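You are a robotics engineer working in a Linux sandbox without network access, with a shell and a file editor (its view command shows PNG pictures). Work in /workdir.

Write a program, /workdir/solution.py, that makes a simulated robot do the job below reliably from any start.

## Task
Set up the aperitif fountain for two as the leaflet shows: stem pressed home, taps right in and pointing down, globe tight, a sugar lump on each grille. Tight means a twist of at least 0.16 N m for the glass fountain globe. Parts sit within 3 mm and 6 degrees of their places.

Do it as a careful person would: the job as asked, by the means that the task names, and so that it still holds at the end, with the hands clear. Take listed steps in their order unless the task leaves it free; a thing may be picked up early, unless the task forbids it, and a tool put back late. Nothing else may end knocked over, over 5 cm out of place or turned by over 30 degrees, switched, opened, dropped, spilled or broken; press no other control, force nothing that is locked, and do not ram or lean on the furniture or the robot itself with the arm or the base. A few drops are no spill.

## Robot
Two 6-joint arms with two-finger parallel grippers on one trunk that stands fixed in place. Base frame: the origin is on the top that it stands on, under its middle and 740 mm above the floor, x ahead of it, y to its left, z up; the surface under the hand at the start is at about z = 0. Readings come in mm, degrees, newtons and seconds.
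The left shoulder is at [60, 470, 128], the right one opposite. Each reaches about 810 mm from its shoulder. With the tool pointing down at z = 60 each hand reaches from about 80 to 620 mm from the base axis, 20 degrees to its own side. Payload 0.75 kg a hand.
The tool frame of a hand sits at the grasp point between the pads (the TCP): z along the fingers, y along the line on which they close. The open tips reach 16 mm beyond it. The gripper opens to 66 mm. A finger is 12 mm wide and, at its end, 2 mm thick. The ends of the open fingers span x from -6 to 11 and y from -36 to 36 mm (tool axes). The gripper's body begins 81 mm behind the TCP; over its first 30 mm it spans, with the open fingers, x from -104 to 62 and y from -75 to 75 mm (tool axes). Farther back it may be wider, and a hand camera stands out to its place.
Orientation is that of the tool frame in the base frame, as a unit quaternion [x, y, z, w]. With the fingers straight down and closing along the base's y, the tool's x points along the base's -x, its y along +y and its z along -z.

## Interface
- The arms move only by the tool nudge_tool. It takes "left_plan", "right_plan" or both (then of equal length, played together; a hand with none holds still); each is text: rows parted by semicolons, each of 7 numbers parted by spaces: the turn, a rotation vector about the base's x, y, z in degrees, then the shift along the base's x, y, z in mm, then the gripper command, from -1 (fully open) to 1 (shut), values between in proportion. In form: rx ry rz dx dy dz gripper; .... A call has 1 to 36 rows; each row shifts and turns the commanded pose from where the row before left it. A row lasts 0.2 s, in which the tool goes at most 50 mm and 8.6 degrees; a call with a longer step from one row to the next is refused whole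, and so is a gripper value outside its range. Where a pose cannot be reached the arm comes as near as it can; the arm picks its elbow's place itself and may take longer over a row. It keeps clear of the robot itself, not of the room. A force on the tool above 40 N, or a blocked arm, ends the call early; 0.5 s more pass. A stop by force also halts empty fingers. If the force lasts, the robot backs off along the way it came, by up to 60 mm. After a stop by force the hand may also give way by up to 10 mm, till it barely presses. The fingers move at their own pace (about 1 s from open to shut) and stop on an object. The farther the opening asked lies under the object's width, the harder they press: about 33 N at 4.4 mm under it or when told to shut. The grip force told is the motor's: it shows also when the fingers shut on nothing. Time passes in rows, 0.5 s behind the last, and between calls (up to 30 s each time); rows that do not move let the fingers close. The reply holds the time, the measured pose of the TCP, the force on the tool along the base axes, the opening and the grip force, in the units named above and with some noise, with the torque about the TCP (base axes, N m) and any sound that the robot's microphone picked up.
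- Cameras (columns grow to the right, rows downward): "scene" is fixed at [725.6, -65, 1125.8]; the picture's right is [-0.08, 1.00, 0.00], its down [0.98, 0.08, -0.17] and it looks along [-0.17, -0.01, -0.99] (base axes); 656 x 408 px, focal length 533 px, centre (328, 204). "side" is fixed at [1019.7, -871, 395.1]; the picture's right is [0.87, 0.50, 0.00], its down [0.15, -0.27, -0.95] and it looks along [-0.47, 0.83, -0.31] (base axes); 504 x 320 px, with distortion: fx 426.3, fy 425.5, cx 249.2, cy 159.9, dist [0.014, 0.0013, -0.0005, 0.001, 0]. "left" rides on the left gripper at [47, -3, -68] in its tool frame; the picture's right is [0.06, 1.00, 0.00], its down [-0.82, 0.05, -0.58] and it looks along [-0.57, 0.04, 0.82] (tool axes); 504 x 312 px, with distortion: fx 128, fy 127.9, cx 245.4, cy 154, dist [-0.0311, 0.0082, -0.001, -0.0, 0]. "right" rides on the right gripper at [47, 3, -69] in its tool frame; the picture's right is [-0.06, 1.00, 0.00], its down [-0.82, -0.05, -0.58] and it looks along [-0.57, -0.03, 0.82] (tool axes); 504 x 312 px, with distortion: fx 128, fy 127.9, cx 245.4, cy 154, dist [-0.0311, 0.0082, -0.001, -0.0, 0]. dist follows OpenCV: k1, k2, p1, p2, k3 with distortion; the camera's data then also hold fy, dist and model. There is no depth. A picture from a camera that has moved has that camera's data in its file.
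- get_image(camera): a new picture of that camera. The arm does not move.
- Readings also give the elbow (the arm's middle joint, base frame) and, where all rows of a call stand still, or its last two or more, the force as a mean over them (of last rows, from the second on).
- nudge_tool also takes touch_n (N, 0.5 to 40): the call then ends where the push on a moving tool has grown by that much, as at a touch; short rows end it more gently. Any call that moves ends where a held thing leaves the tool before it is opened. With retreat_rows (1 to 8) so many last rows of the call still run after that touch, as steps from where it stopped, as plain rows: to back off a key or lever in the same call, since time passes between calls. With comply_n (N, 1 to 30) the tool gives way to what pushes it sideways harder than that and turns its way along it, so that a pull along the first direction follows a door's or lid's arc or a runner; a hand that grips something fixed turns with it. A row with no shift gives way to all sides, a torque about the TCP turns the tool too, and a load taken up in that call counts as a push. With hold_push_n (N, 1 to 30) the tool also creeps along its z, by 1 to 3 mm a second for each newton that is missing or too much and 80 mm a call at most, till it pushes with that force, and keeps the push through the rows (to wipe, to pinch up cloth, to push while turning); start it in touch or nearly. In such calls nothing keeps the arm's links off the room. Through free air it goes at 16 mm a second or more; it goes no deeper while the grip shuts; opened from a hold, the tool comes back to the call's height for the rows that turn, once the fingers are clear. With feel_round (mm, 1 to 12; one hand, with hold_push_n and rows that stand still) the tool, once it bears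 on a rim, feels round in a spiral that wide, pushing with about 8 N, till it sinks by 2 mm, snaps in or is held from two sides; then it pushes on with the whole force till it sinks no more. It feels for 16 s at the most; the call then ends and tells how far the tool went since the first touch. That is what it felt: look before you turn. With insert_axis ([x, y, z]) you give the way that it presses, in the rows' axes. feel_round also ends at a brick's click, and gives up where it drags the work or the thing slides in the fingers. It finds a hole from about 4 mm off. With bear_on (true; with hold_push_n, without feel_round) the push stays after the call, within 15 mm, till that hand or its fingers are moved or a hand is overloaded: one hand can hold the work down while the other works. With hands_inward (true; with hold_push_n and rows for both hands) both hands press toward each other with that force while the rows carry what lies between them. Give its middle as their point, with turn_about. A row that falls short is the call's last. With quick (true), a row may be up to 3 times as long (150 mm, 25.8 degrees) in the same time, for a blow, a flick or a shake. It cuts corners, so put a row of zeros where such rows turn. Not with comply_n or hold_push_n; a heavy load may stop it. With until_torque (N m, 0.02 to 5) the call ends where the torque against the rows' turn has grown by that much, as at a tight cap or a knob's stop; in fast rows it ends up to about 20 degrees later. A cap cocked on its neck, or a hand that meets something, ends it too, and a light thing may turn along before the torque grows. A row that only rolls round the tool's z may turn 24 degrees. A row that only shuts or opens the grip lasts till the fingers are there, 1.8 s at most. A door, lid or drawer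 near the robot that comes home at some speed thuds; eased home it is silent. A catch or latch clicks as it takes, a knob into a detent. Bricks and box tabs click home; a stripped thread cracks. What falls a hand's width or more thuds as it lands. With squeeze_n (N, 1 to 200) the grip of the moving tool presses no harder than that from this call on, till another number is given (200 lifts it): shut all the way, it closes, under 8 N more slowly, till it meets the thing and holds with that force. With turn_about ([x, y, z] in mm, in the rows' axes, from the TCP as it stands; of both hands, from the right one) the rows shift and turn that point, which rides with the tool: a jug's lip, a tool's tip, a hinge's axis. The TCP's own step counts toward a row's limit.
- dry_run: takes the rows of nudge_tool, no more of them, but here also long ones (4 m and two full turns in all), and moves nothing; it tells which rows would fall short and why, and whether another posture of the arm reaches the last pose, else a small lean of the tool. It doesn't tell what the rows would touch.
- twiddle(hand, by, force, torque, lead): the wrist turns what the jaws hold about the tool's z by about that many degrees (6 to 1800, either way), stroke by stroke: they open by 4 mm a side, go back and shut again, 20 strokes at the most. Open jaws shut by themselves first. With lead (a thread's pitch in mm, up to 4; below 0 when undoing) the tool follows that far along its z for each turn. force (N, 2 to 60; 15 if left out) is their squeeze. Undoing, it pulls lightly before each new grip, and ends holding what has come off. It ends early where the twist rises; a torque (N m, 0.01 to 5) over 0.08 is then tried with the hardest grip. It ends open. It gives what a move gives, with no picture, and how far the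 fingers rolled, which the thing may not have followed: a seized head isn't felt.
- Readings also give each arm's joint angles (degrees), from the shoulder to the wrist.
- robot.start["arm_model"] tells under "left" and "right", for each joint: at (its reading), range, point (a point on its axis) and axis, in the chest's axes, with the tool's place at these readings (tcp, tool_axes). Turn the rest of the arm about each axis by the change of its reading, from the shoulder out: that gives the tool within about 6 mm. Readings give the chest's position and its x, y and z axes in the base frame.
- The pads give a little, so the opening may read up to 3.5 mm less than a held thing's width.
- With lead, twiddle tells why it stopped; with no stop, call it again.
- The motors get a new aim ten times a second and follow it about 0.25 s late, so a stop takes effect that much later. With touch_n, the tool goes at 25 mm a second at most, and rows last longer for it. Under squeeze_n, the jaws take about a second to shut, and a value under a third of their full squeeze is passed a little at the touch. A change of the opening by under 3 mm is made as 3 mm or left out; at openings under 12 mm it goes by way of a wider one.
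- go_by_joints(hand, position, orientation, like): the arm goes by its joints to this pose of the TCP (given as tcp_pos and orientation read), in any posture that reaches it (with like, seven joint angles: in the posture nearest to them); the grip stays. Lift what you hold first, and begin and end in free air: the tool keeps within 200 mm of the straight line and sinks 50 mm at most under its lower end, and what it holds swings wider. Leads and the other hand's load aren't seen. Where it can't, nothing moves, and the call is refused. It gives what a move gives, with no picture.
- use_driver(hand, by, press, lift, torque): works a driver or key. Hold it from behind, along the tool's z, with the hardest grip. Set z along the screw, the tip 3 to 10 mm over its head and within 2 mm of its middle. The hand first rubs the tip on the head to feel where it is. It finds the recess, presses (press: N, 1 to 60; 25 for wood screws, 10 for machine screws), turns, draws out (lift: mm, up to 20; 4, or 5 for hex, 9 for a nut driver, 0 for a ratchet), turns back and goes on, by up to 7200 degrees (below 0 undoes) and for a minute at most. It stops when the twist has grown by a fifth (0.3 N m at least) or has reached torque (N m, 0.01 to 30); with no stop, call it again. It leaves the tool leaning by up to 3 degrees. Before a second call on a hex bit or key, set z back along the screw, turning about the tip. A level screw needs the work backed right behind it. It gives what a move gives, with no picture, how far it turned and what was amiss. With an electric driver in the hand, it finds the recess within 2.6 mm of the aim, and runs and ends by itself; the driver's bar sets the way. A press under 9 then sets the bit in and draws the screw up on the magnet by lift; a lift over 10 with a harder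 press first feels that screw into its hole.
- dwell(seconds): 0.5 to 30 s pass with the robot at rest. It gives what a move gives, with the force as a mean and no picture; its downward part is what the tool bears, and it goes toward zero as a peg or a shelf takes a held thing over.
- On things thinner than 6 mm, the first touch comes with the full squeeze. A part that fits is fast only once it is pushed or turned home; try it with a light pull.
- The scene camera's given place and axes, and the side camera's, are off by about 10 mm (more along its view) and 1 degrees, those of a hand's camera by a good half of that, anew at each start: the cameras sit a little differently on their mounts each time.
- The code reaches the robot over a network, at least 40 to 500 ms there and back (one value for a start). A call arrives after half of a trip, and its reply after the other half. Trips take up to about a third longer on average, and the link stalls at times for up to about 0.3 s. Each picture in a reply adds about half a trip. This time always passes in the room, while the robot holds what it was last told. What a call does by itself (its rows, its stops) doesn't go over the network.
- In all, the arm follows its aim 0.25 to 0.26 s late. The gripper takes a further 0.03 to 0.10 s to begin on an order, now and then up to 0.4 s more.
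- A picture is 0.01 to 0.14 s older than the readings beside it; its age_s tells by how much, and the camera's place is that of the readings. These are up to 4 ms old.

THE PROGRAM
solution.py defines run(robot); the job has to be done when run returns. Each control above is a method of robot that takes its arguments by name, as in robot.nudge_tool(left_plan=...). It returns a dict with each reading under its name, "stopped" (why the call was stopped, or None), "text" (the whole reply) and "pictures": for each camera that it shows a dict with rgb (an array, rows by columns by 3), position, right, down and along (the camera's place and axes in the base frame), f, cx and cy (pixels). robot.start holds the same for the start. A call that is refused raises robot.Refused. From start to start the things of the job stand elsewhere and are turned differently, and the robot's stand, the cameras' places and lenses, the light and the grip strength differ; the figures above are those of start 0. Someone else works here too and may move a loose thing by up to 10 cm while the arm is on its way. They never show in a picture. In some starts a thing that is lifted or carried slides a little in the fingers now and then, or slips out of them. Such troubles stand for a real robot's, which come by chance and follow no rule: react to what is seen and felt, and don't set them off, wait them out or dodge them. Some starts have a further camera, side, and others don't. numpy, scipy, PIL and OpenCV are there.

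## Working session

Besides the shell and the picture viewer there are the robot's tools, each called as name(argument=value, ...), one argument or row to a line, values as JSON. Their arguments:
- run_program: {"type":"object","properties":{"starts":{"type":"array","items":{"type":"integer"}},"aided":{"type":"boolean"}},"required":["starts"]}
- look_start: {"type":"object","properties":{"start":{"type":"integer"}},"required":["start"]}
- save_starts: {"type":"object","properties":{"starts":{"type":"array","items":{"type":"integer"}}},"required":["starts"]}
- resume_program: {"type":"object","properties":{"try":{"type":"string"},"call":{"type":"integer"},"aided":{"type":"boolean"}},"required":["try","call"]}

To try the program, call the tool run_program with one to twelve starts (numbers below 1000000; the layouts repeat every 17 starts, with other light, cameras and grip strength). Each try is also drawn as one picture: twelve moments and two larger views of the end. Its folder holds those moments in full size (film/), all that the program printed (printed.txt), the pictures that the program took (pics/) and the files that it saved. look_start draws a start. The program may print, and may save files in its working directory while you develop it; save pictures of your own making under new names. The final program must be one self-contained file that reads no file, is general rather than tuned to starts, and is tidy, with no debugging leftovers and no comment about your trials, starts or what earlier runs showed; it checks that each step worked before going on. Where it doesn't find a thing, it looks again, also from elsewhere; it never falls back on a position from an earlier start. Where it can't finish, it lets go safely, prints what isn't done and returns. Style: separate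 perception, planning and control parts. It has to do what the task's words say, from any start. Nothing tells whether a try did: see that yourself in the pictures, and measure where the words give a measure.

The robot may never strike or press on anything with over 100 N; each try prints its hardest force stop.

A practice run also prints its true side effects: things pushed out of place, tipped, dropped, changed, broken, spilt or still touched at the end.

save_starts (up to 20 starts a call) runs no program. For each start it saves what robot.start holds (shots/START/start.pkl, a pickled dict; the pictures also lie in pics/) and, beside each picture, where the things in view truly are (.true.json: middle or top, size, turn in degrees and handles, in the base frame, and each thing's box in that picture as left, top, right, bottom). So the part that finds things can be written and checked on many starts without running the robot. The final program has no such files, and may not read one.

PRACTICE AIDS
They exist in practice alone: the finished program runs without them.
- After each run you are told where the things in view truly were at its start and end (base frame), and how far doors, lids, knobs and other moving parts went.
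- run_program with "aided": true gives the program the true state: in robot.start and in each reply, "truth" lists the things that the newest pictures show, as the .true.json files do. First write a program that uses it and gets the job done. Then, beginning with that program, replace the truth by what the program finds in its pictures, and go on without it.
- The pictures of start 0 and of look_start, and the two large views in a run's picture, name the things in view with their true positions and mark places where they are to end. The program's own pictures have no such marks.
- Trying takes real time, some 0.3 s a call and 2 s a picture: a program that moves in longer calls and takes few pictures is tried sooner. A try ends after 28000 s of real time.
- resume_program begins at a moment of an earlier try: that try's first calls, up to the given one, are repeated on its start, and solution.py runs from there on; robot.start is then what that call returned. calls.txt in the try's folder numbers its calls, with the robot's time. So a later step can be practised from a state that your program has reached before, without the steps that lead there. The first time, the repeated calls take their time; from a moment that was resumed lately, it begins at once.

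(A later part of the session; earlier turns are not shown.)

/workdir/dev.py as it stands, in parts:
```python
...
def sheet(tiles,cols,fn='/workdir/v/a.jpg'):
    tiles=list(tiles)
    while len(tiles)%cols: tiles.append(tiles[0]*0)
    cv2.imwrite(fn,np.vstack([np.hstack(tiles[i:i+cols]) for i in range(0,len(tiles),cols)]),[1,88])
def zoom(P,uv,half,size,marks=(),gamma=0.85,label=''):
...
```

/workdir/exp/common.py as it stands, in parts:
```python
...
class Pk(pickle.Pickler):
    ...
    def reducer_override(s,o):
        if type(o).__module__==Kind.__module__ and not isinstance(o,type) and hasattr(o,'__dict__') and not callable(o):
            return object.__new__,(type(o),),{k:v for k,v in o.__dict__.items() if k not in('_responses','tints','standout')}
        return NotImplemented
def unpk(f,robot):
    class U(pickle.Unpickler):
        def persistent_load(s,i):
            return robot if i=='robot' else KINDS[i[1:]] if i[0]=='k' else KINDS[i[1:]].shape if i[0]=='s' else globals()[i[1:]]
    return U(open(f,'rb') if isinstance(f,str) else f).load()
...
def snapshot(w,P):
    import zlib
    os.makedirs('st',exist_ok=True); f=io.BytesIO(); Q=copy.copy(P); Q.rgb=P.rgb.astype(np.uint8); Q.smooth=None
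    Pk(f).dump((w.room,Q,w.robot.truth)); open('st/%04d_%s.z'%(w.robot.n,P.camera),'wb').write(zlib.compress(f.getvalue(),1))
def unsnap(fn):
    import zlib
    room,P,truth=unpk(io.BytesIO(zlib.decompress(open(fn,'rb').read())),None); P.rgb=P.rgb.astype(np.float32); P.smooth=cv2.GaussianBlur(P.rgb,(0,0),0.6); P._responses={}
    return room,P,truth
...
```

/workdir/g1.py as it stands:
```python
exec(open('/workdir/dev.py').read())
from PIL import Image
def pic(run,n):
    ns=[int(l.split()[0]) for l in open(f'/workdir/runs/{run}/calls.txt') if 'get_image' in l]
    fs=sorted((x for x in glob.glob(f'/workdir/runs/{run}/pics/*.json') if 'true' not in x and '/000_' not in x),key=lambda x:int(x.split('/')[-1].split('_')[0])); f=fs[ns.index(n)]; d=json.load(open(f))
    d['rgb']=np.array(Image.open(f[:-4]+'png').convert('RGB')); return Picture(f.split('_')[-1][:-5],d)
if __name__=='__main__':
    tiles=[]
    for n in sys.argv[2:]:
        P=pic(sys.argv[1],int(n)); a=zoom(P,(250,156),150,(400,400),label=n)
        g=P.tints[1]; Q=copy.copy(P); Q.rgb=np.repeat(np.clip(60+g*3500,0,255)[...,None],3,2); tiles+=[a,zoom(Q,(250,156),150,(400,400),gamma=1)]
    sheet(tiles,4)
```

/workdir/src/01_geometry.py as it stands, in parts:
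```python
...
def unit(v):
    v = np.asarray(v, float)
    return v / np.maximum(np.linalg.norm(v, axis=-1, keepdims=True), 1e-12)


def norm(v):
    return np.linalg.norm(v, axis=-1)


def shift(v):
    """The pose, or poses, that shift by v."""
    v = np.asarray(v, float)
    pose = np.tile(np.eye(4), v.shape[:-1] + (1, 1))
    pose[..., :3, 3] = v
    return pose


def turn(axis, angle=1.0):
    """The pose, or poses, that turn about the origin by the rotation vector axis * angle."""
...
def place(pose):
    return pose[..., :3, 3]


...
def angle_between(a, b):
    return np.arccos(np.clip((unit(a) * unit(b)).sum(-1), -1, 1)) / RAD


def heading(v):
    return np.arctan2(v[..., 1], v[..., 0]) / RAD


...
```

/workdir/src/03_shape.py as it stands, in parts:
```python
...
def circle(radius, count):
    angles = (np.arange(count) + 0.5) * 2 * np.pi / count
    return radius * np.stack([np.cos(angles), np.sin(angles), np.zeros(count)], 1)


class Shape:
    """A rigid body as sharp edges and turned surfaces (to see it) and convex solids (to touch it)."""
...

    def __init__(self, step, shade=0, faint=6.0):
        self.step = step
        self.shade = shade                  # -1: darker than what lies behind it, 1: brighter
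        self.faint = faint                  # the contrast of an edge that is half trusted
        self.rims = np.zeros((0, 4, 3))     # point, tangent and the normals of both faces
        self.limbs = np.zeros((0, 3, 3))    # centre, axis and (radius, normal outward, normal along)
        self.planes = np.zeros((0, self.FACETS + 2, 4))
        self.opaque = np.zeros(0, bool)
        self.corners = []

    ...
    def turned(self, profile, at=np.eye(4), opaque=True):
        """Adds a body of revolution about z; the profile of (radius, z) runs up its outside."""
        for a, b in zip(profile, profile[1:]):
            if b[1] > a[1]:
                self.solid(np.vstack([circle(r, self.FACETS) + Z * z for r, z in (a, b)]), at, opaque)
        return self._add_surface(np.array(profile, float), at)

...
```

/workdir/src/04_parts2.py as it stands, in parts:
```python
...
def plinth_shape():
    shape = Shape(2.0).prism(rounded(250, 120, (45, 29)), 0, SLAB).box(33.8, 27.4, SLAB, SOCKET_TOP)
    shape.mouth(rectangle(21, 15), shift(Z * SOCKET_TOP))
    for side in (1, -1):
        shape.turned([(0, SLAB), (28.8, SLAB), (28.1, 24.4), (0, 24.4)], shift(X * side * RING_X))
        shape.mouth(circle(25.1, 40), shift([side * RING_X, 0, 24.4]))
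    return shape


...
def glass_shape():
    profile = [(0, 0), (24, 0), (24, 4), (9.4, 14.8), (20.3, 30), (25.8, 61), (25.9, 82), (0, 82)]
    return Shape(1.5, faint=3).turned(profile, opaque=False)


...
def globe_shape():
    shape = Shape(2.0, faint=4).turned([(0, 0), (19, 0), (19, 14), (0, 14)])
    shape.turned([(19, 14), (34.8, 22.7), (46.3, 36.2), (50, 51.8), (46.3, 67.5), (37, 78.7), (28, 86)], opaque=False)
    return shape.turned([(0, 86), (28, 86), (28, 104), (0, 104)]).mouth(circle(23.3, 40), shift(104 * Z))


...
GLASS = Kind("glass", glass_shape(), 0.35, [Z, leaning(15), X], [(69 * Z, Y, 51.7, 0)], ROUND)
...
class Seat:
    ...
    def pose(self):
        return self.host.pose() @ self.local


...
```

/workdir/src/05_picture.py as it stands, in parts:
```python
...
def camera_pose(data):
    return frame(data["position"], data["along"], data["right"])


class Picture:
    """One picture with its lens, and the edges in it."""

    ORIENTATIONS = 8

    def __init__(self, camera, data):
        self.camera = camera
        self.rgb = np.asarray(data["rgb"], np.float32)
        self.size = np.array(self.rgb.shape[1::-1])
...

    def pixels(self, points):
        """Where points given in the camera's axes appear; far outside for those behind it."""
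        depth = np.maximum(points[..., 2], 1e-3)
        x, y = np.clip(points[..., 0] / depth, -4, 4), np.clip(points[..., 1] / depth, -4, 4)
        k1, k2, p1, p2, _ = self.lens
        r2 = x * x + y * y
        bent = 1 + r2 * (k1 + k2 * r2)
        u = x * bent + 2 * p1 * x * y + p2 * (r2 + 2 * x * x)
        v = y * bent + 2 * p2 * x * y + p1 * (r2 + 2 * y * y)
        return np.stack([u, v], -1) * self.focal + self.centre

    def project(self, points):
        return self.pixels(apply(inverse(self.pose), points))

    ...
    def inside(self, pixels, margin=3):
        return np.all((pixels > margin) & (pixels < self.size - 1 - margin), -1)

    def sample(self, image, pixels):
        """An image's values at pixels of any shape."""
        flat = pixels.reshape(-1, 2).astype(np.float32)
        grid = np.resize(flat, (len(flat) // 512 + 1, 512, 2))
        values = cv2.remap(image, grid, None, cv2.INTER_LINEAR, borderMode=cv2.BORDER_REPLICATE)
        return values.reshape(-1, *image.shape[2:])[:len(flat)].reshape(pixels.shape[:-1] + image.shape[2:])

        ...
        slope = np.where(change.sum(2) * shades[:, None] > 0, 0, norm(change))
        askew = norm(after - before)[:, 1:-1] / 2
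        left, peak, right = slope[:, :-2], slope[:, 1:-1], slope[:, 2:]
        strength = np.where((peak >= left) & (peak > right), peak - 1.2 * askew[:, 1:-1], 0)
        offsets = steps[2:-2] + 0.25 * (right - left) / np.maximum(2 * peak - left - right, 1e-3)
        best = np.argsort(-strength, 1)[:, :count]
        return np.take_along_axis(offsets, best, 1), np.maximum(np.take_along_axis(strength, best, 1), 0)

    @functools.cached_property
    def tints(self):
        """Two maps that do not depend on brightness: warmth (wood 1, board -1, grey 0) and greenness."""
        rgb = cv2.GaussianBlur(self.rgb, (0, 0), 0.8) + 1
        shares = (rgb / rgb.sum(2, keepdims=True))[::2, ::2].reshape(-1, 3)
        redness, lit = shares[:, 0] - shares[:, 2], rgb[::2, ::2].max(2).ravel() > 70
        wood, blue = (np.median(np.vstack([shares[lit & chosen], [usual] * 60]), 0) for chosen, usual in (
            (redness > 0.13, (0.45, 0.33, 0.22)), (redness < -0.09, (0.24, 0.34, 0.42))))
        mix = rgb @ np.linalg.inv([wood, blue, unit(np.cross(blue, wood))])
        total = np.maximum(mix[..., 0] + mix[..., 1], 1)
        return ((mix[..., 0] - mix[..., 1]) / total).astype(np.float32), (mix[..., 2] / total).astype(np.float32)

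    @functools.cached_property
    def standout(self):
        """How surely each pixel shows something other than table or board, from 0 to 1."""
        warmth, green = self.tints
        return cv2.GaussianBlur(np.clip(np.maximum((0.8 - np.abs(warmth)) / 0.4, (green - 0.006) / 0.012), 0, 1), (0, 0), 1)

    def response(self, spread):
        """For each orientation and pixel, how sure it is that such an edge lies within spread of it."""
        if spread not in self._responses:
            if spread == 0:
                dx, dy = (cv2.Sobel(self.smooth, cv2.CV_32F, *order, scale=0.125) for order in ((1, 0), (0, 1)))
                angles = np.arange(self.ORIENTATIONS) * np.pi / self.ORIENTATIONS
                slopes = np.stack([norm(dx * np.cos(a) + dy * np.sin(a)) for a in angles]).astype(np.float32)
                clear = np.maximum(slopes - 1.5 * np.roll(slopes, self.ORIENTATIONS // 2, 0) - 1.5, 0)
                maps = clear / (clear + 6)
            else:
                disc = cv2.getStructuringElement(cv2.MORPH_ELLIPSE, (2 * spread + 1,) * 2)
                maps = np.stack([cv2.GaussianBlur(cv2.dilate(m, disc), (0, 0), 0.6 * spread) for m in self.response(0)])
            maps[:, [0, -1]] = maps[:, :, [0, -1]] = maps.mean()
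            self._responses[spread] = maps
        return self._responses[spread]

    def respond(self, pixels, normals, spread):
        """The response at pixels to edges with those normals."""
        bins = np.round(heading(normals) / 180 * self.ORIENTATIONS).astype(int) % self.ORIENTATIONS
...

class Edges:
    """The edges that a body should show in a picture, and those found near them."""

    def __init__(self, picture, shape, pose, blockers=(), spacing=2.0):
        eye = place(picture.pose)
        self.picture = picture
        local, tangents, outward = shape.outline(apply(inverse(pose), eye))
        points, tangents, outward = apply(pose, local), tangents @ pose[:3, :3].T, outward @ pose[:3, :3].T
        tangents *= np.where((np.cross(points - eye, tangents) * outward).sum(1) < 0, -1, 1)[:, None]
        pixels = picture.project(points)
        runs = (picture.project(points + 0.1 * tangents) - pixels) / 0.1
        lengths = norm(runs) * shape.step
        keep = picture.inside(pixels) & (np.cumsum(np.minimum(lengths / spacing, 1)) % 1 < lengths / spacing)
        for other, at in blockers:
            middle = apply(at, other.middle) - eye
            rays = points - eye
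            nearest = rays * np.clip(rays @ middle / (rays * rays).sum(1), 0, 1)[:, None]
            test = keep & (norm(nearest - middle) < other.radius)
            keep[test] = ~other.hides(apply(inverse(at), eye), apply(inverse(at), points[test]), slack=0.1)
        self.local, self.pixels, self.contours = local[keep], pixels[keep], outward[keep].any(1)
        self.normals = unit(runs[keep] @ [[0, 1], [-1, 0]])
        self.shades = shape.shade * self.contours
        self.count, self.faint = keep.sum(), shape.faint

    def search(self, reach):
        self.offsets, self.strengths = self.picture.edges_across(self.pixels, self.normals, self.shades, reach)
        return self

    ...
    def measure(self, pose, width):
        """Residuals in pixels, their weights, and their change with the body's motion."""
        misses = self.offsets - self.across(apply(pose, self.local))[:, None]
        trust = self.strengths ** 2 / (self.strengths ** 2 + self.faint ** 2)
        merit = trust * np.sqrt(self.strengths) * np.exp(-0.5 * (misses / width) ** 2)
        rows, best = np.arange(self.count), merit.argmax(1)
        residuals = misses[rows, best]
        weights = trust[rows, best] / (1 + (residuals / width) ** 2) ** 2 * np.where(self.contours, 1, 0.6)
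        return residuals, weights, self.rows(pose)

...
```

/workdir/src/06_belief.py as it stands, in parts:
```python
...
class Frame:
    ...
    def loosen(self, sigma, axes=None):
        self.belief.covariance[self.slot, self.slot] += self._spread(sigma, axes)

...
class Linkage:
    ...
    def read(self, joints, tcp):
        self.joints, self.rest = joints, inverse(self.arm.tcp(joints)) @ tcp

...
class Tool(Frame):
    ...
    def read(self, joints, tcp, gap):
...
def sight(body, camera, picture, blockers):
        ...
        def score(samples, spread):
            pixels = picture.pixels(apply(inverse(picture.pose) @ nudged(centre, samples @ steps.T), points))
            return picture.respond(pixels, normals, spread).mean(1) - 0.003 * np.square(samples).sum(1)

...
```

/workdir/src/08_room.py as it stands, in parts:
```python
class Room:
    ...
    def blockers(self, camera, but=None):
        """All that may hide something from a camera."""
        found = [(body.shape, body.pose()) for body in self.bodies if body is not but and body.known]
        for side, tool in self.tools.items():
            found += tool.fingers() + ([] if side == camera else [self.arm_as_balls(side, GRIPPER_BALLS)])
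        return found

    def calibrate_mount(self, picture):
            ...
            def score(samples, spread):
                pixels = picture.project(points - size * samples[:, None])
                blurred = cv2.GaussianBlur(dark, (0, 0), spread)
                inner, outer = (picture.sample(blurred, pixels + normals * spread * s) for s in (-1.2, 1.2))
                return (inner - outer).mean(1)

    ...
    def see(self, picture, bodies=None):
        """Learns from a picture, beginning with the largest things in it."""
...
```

```bash
cd /workdir && cp -r src src_ctx4 && python3 - <<'EOF'
s=open('src/05_picture.py').read()
i=s.index('class Picture:'); j=s.index('class Edges:')
new='''def sample(image, pixels):
    """An image's values at pixels of any shape."""
    flat = pixels.reshape(-1, 2).astype(np.float32)
    grid = np.resize(flat, (len(flat) // 512 + 1, 512, 2))
    values = cv2.remap(image, grid, None, cv2.INTER_LINEAR, borderMode=cv2.BORDER_REPLICATE)
    return values.reshape(-1, *image.shape[2:])[:len(flat)].reshape(pixels.shape[:-1] + image.shape[2:])


def blurred(image, size):
    return cv2.GaussianBlur(image.astype(np.float32), (0, 0), size)


def disc(radius):
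    return cv2.getStructuringElement(cv2.MORPH_ELLIPSE, (2 * int(radius) + 1,) * 2)


class Layer:
    """An image of three channels in which edges are sought."""

    ORIENTATIONS = 8

    def __init__(self, image):
        self.image, self._responses = image, {}

    def edges_across(self, pixels, normals, shades, reach, count=4):
        """The strongest edges across each pixel: their offsets along its normal, and their strengths.

        Where shade is 1 only edges count that get darker along the normal, where -1 brighter.
        """
        steps = np.arange(-reach - 1, reach + 1.01, 0.5)
        sideways = np.stack([-normals[:, 1], normals[:, 0]], 1)
        line = pixels[:, None] + steps[:, None] * normals[:, None]
        before, middle, after = (sample(self.image, line + s * sideways[:, None]) for s in (-1, 0, 1))
        profile = (before + middle + after) / 3
        change = profile[:, 2:] - profile[:, :-2]
        slope = np.where(change.sum(2) * shades[:, None] > 0, 0, norm(change))
        askew = norm(after - before)[:, 1:-1] / 2
        left, peak, right = slope[:, :-2], slope[:, 1:-1], slope[:, 2:]
        strength = np.where((peak >= left) & (peak > right), peak - 1.2 * askew[:, 1:-1], 0)
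        offsets = steps[2:-2] + 0.25 * (right - left) / np.maximum(2 * peak - left - right, 1e-3)
        best = np.argsort(-strength, 1)[:, :count]
        return np.take_along_axis(offsets, best, 1), np.maximum(np.take_along_axis(strength, best, 1), 0)

    def response(self, spread):
        """For each orientation and pixel, how sure it is that such an edge lies within spread of it."""
        if spread not in self._responses:
            if spread == 0:
                dx, dy = (cv2.Sobel(self.image, cv2.CV_32F, *order, scale=0.125) for order in ((1, 0), (0, 1)))
                xx, xy, yy = (cv2.transform(product, np.ones((1, 3))) for product in (dx * dx, 2 * dx * dy, dy * dy))
                spokes = turn(Z, np.arange(self.ORIENTATIONS) * 180 / self.ORIENTATIONS)[:, :2, 0].astype(np.float32)
                slopes = np.sqrt(np.abs([xx * c * c + xy * c * s + yy * s * s for c, s in spokes]))
                clear = np.maximum(slopes - 1.5 * np.roll(slopes, self.ORIENTATIONS // 2, 0) - 1.5, 0)
                maps = clear / (clear + 6)
            else:
                maps = np.stack([blurred(cv2.dilate(m, disc(spread)), 0.6 * spread) for m in self.response(0)])
            maps[:, [0, -1]] = maps[:, :, [0, -1]] = maps.mean()
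            self._responses[spread] = maps
        return self._responses[spread]

    def respond(self, pixels, normals, spread):
        """The response at pixels to edges with those normals."""
        bins = np.round(heading(normals) / 180 * self.ORIENTATIONS).astype(int) % self.ORIENTATIONS
        u, v = (np.clip(pixels[..., i] + 0.5, 0, self.image.shape[1 - i] - 1).astype(int) for i in (0, 1))
        return self.response(spread)[bins, v, u]


class Picture:
    """One picture with its lens and its colours."""

    def __init__(self, camera, data):
        self.camera = camera
        self.rgb = np.asarray(data["rgb"], np.float32)
        self.size = np.array(self.rgb.shape[1::-1])
        self.focal = np.array([data["f"], data.get("fy", data["f"])])
        self.centre = np.array([data["cx"], data["cy"]]) - 0.5
        self.lens = np.asarray(data.get("dist", np.zeros(5)), float)
        self.pose = camera_pose(data)

'''+s[s.index('    def pixels(self, points):'):s.index('    def sample(self, image')]+'''    @functools.cached_property
    def tints(self):
        """Two maps that do not depend on brightness: warmth (wood 1, board -1, grey 0) and greenness."""
        rgb = blurred(self.rgb, 0.8) + 1
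        shares = (rgb / rgb.sum(2, keepdims=True))[::2, ::2].reshape(-1, 3)
        redness, lit = shares[:, 0] - shares[:, 2], rgb[::2, ::2].max(2).ravel() > 70
        wood, blue = (np.median(np.vstack([shares[lit & chosen], [usual] * 60]), 0) for chosen, usual in (
            (redness > 0.13, (0.45, 0.33, 0.22)), (redness < -0.09, (0.24, 0.34, 0.42))))
        mix = cv2.transform(rgb, np.linalg.inv([wood, blue, unit(np.cross(blue, wood))]).T)
        total = np.maximum(mix[..., 0] + mix[..., 1], 1)
        return (mix[..., 0] - mix[..., 1]) / total, mix[..., 2] / np.maximum(total, 220)

    @functools.cached_property
    def standout(self):
        """How surely each pixel shows something other than table or board, from 0 to 1."""
        warmth, green = self.tints
        return blurred(np.clip(np.maximum((0.8 - np.abs(warmth)) / 0.4, (green - 0.006) / 0.012), 0, 1), 1)

    @functools.cached_property
    def colours(self):
        return Layer(blurred(self.rgb, 0.6))

    @functools.cached_property
    def greenery(self):
        """The faint green of glass, which shows its outline before any background."""
        return Layer(cv2.merge([1300 * np.clip(self.tints[1], -0.02, 0.04)] * 3))


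'''
s=s[:i]+new+s[j:]
s=s.replace("        self.picture = picture\n        local,","        self.picture, self.layer = picture, picture.greenery if shape.glassy else picture.colours\n        local,")
s=s.replace("self.picture.edges_across(","self.layer.edges_across(")
s=s.replace("self.count, self.faint = keep.sum(), shape.faint","self.count = keep.sum()").replace("self.faint ** 2","self.FAINT ** 2")
s=s.replace('''and those found near them."""

''','''and those found near them."""

    FAINT = 6.0     # the contrast of an edge that is half trusted

''')
open('src/05_picture.py','w').write(s)
s=open('src/03_shape.py').read()
s=s.replace("shade=0, faint=6.0","shade=0, glassy=False").replace("        self.faint = faint                  # the contrast of an edge that is half trusted\n","        self.glassy = glassy                # seen by its green tint alone\n")
open('src/03_shape.py','w').write(s)
s=open('src/04_parts2.py').read()
s=s.replace("Shape(1.5, faint=3)","Shape(1.5, shade=1, glassy=True)").replace("Shape(2.0, faint=4)","Shape(2.0)")
open('src/04_parts2.py','w').write(s)
s=open('src/06_belief.py').read()
s=s.replace("return picture.respond(pixels","return edges.layer.respond(pixels")
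open('src/06_belief.py','w').write(s)
s=open('src/07_search.py').read()
s=s.replace("picture.sample(","sample(").replace("return picture.respond(","return edges.layer.respond(")
open('src/07_search.py','w').write(s)
s=open('src/08_room.py').read()
s=s.replace("""                blurred = cv2.GaussianBlur(dark, (0, 0), spread)
                inner, outer = (picture.sample(blurred, pixels""","""                inner, outer = (sample(blurred(dark, spread), pixels""")
open('src/08_room.py','w').write(s)
s=open('exp/common.py').read()
s=s.replace("('_responses','tints','standout')","('tints','standout','colours','greenery')").replace("; Q.smooth=None","").replace("; P.smooth=cv2.GaussianBlur(P.rgb,(0,0),0.6); P._responses={}","")
open('exp/common.py','w').write(s)
EOF
cat > g2.py <<'EOF'
exec(open('/workdir/g1.py').read().split("if __name__")[0])
exec(open('/workdir/exp/common.py').read())
tiles=[]
for ck,ns,tr in (('0088_brought',(87,88),(513,16,70,8)),('0191_brought',(190,191),(380,48,73,1))):
    n,w,*more=unpk(f'/workdir/runs/013_start3/ck/{ck}.pkl',None); room=w.room
    part=[b for b in room.bodies if b.kind is GLASS and isinstance(b.parent,Tool)][0]
    part.loosen([1,.2,1,1,6,1],part.parent.pose())
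    Ps=[pic('013_start3',n) for n in ns]
    for P in Ps*2:
        t=time.time(); room.see(P,[part]); print(P.camera,part.match,part.middle(),angle_between(part.pose()[:3,2],Z),tr,round(time.time()-t,2))
    for P in Ps:
        P.pose=room.cameras[P.camera].pose(); e=Edges(P,part.shape,part.pose(),room.blockers(P.camera,part),spacing=3); uv=P.project(part.middle())
        Q=copy.copy(P); Q.rgb=P.greenery.image*3+60
        tiles+=[zoom(P,uv,55,400,[(e.pixels,(0,0,255))]),zoom(Q,uv,55,400,[(e.pixels,(0,0,255))],gamma=1)]
sheet(tiles,4)
EOF
python3 g2.py
```

```text
right 0.24363410657596246 [515.06  19.09  68.28] 1.0153291407716956 (513, 16, 70, 8) 0.14
left 0.22142272725461623 [515.06  19.09  68.28] 1.0153291407716956 (513, 16, 70, 8) 0.09
right 0.24363410657596246 [515.06  19.09  68.28] 1.0153291407716956 (513, 16, 70, 8) 0.05
left 0.22142272725461623 [515.06  19.09  68.28] 1.0153291407716956 (513, 16, 70, 8) 0.04
left 0.21310096757874228 [379.06  46.38  72.69] 1.8368360485994546 (380, 48, 73, 1) 0.11
right 0.22869549218871077 [379.06  46.38  72.69] 1.8368360485994546 (380, 48, 73, 1) 0.09
left 0.21310096757874228 [379.06  46.38  72.69] 1.8368360485994546 (380, 48, 73, 1) 0.05
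right 0.22869549218871077 [379.06  46.38  72.69] 1.8368360485994546 (380, 48, 73, 1) 0.04
```

View /workdir/v/a.jpg

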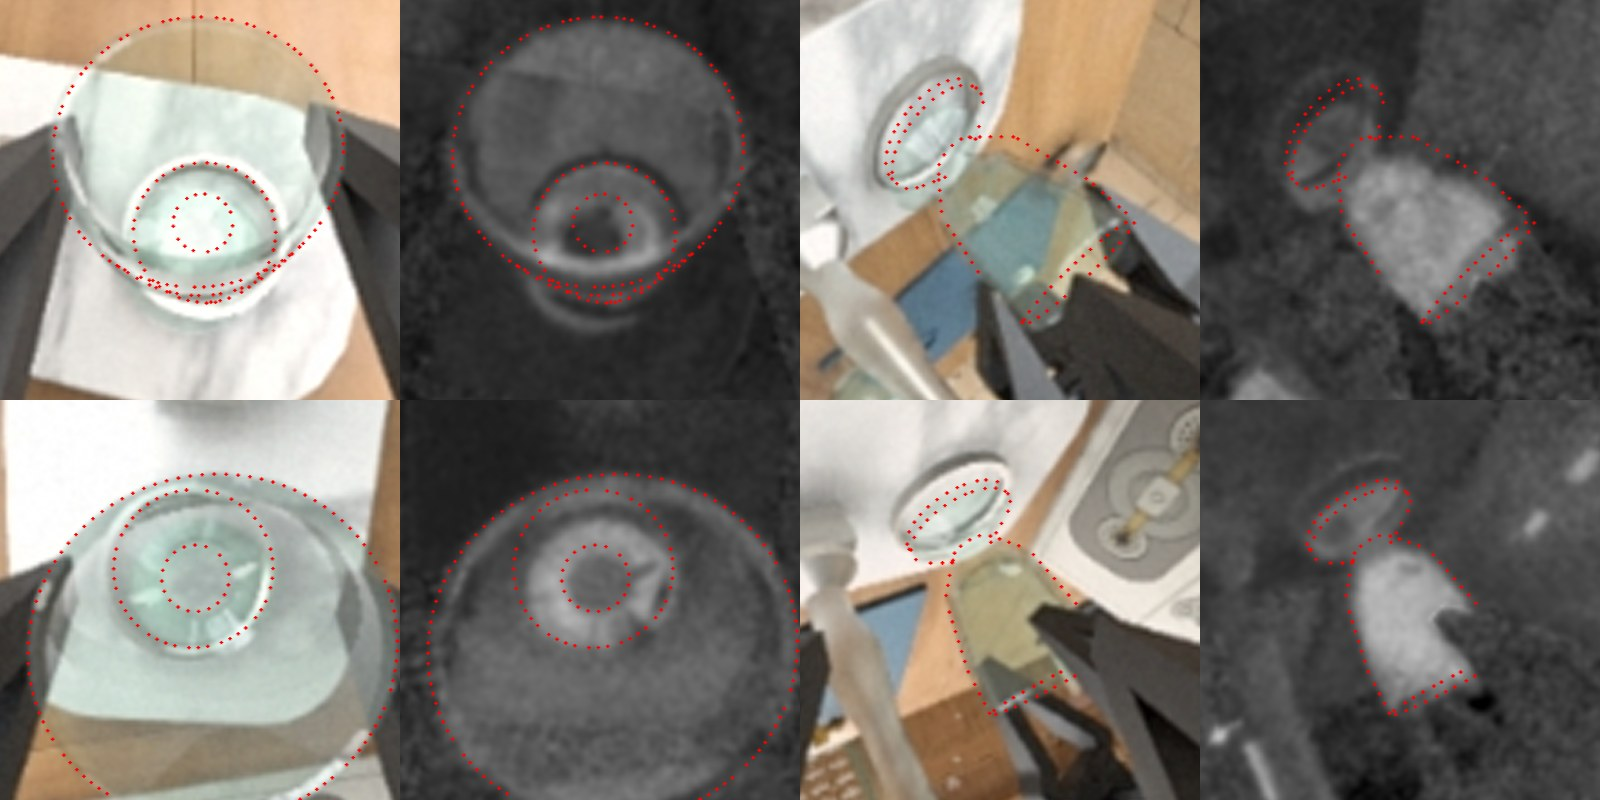

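```bash
cd /workdir && python3 - <<'EOF'
s=open('src/04_parts2.py').read()
s=s.replace("return Shape(1.5, shade=1, glassy=True).turned(profile, opaque=False)","return Shape(1.5, shade=1, glassy=True).turned(profile)")
open('src/04_parts2.py','w').write(s)
s=open('src/08_room.py').read()
s=s.replace("if body is not but and body.known]","if body is not but and body.known and not body.shape.glassy]")
open('src/08_room.py','w').write(s)
s=open('src/05_picture.py').read()
s=s.replace("1300 * np.clip","2600 * np.clip")
open('src/05_picture.py','w').write(s)
EOF
sed -i 's/P.greenery.image\*3+60/P.greenery.image*1.5+60/' g2.py; python3 g2.py
```

```text
right 0.3696340639223919 [515.44  17.09  66.7 ] 4.961044917192653 (513, 16, 70, 8) 0.07
left 0.21093461260762503 [515.44  17.09  66.7 ] 4.961044917192653 (513, 16, 70, 8) 0.03
right 0.37822663396449013 [515.52  17.14  66.61] 4.93986538139326 (513, 16, 70, 8) 0.02
left 0.21887178258874365 [515.52  17.14  66.61] 4.93986538139326 (513, 16, 70, 8) 0.02
left 0.4638582990246433 [379.47  45.54  72.95] 2.5991281657239673 (380, 48, 73, 1) 0.07
right 0.3219135143416366 [379.47  45.54  72.95] 2.5991281657239673 (380, 48, 73, 1) 0.03
left 0.47531153367180035 [379.3   45.39  72.93] 2.4407951778100534 (380, 48, 73, 1) 0.02
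right 0.31879441378594475 [379.3   45.39  72.93] 2.4407951778100534 (380, 48, 73, 1) 0.02
```

View /workdir/v/a.jpg

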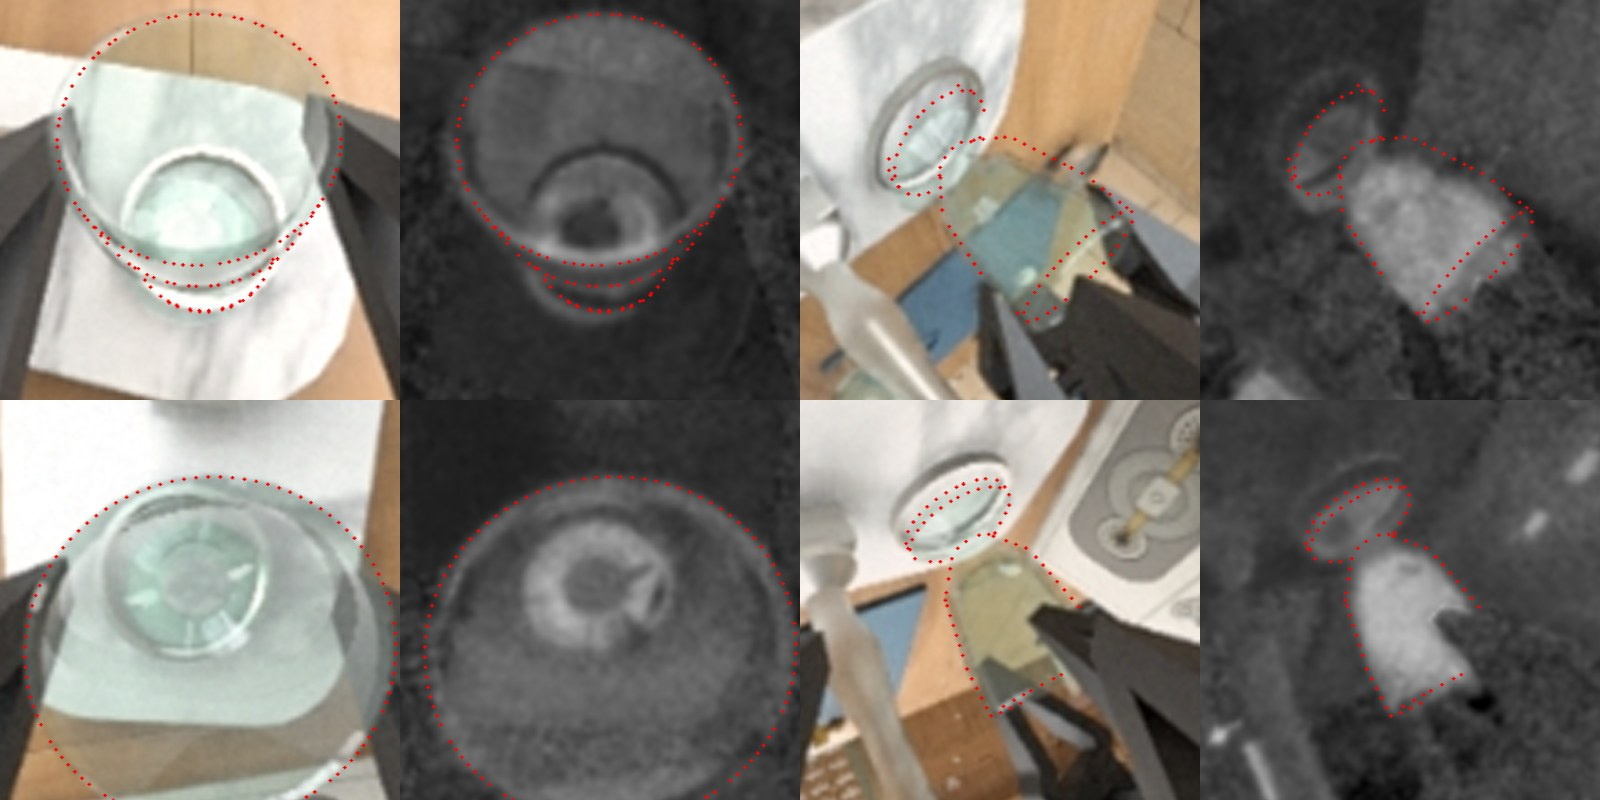

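```bash
cd /workdir && cat >> g2.py <<'EOF'
e.search(3); r,wt,_=e.measure(part.pose(),1.2)
for i in range(e.count): print(e.local[i].round(0),int(e.contours[i]),e.offsets[i,:2].round(1),e.strengths[i,:2].round(0),round(wt[i],2))
EOF
python3 g2.py | tail -42
```

```text
[ 5. 25. 82.] 1 [-3.   2.4] [17.  3.] 0.02
[-1. 26. 82.] 1 [-3.   1.5] [24.  1.] 0.02
[ 10. -24.  82.] 0 [-1.2 -1.7] [15.  0.] 0.14
[ 12. -23.  82.] 0 [-2.4 -0.5] [14. 13.] 0.34
[ 16. -20.  82.] 0 [-2.4 -2.1] [22.  0.] 0.02
[ 19. -17.  82.] 0 [-2.7  1.1] [19.  9.] 0.11
[ 21. -15.  82.] 0 [ 1.3 -2.8] [19. 15.] 0.11
[ 23. -11.  82.] 0 [ 1.4 -1. ] [14.  1.] 0.09
[25. -5. 82.] 0 [ 1.6 -1.4] [20.  0.] 0.08
[21. 11.  1.] 1 [ -0.5 398.7] [13.  0.] 0.62
[ 9. 20.  5.] 1 [  -0.8 1044.9] [21.  0.] 0.44
[ 7. 16.  9.] 1 [-0.9 -1.6] [11.  0.] 0.34
[ 9.  3. 15.] 1 [-2.7 -2.6] [7. 0.] 0.02
[12.  3. 19.] 1 [-2.6 -2.4] [19.  0.] 0.03
[15.  4. 23.] 1 [ -3.  -88.4] [27.  0.] 0.02
[18.  5. 28.] 1 [-2.9 -2.8] [25.  0.] 0.02
[19.  9. 32.] 1 [-1.7 -2.2] [16.  0.] 0.1
[19.  9. 37.] 1 [  -1.4 1188.5] [27.  0.] 0.17
[20. 10. 41.] 1 [-1.1  0.4] [25.  0.] 0.28
[21. 10. 46.] 1 [-1.4 -0.9] [34.  0.] 0.17
[21. 10. 50.] 1 [  -1.1 2211.4] [34.  0.] 0.28
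[22. 11. 54.] 1 [  -1.  1543.6] [27.  0.] 0.31
[23. 11. 60.] 1 [-0.6 -2.3] [21.  0.] 0.59
[23. 12. 65.] 1 [  -0.7 -276.5] [20.  0.] 0.54
[23. 12. 69.] 1 [ -0.5 -83.5] [22.  0.] 0.69
[23. 12. 74.] 1 [ -0.4 492.5] [19.  0.] 0.73
[23. 12. 78.] 1 [-0. -3.] [19.  0.] 0.91
[-18. -16.   1.] 1 [  -1.3 1006.9] [11.  0.] 0.17
[-23.  -2.   4.] 1 [    0.4 -2451.2] [11.  0.] 0.64
[-18.  -2.   8.] 1 [  0.2 -73.3] [14.  0.] 0.8
[-14.  -1.  12.] 1 [ -0.2 229.2] [8. 0.] 0.61
[-6. -9. 17.] 1 [ -2.2 -24.6] [7. 0.] 0.03
[ -8. -12.  22.] 1 [-3.2 -3.2] [22.  0.] 0.01
[-10. -14.  26.] 1 [-3.1  2.3] [27.  2.] 0.02
[-11. -16.  29.] 1 [-1.9 -2.1] [21.  0.] 0.08
[-15. -15.  34.] 1 [-2.   0.3] [25.  0.] 0.07
[-15. -15.  38.] 1 [  -1.4 1886.6] [25.  0.] 0.17
[-16. -16.  43.] 1 [  -1.6 3265.9] [27.  0.] 0.13
[-17. -16.  47.] 1 [-1.8 -1.1] [33.  0.] 0.1
[-17. -17.  51.] 1 [  -1.5 4352.6] [30.  0.] 0.14
[-18. -17.  56.] 1 [-2.4 -2.5] [9. 0.] 0.03
[-18. -18.  60.] 1 [-1.9  1.4] [1. 1.] 0.0
```

```bash
cd /workdir && cat > g3.py <<'EOF'
exec(open('/workdir/dev.py').read()); exec(open('/workdir/exp/common.py').read())
tiles=[]; out=[]
for fn in sorted(glob.glob('runs/016*/st/*.z')+glob.glob('runs/018*/st/*.z')[:3]):
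    room,P,truth=unsnap(fn)
    if P.camera=='scene': continue
    P.pose=room.cameras[P.camera].pose(); eye=place(P.pose)
    for t in truth:
        if t['name'].endswith('glass') and t['tilt']==0:
            c=np.array(t['centre'])-41*Z; v=c+41*Z-eye; el=90-angle_between(v,-Z)
            if norm(v)<260 and el<50 and P.inside(P.project(c+np.outer([0,82],Z)),25).all():
                e=Edges(P,GLASS.shape,shift(c),room.blockers(P.camera)); e0=Edges(P,GLASS.shape,shift(c))
                if e.count>0.85*e0.count: out.append((norm(v),el,fn,c))
out.sort(key=lambda o:o[0]); print(len(out)); last=None; k=0
for d,el,fn,c in out:
    if last is not None and abs(d-last)<4: continue
    last=d; room,P,_=unsnap(fn); P.pose=room.cameras[P.camera].pose(); v=c-place(P.pose); side=unit(np.cross(v,Z))
    r,z=np.meshgrid(np.arange(-40,40,.25),np.arange(100,-15,-.25)); pix=P.project((c+r[...,None]*side+z[...,None]*Z).reshape(-1,3)).reshape(*r.shape,2)
    g=np.clip(sample(P.greenery.image,pix)*1.8+50,0,255).astype(np.uint8); rgb=sample(P.rgb,pix)[...,::-1].astype(np.uint8).copy()
    for im in (g,rgb):
        for rr,zz in [(24,0),(24,4),(9.4,14.8),(20.3,30),(25.8,61),(25.9,82)]:
            for s in (1,-1): cv2.circle(im,(int((s*rr+40)*4),int((100-zz)*4)),2,(0,0,255),-1)
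    cv2.putText(g,'%d %d'%(d,el),(4,16),0,.6,(0,255,255),1); tiles+=[g,rgb]
    if len(tiles)>=12: break
sheet(tiles,6)
EOF
python3 g3.py
```

```text
3
```

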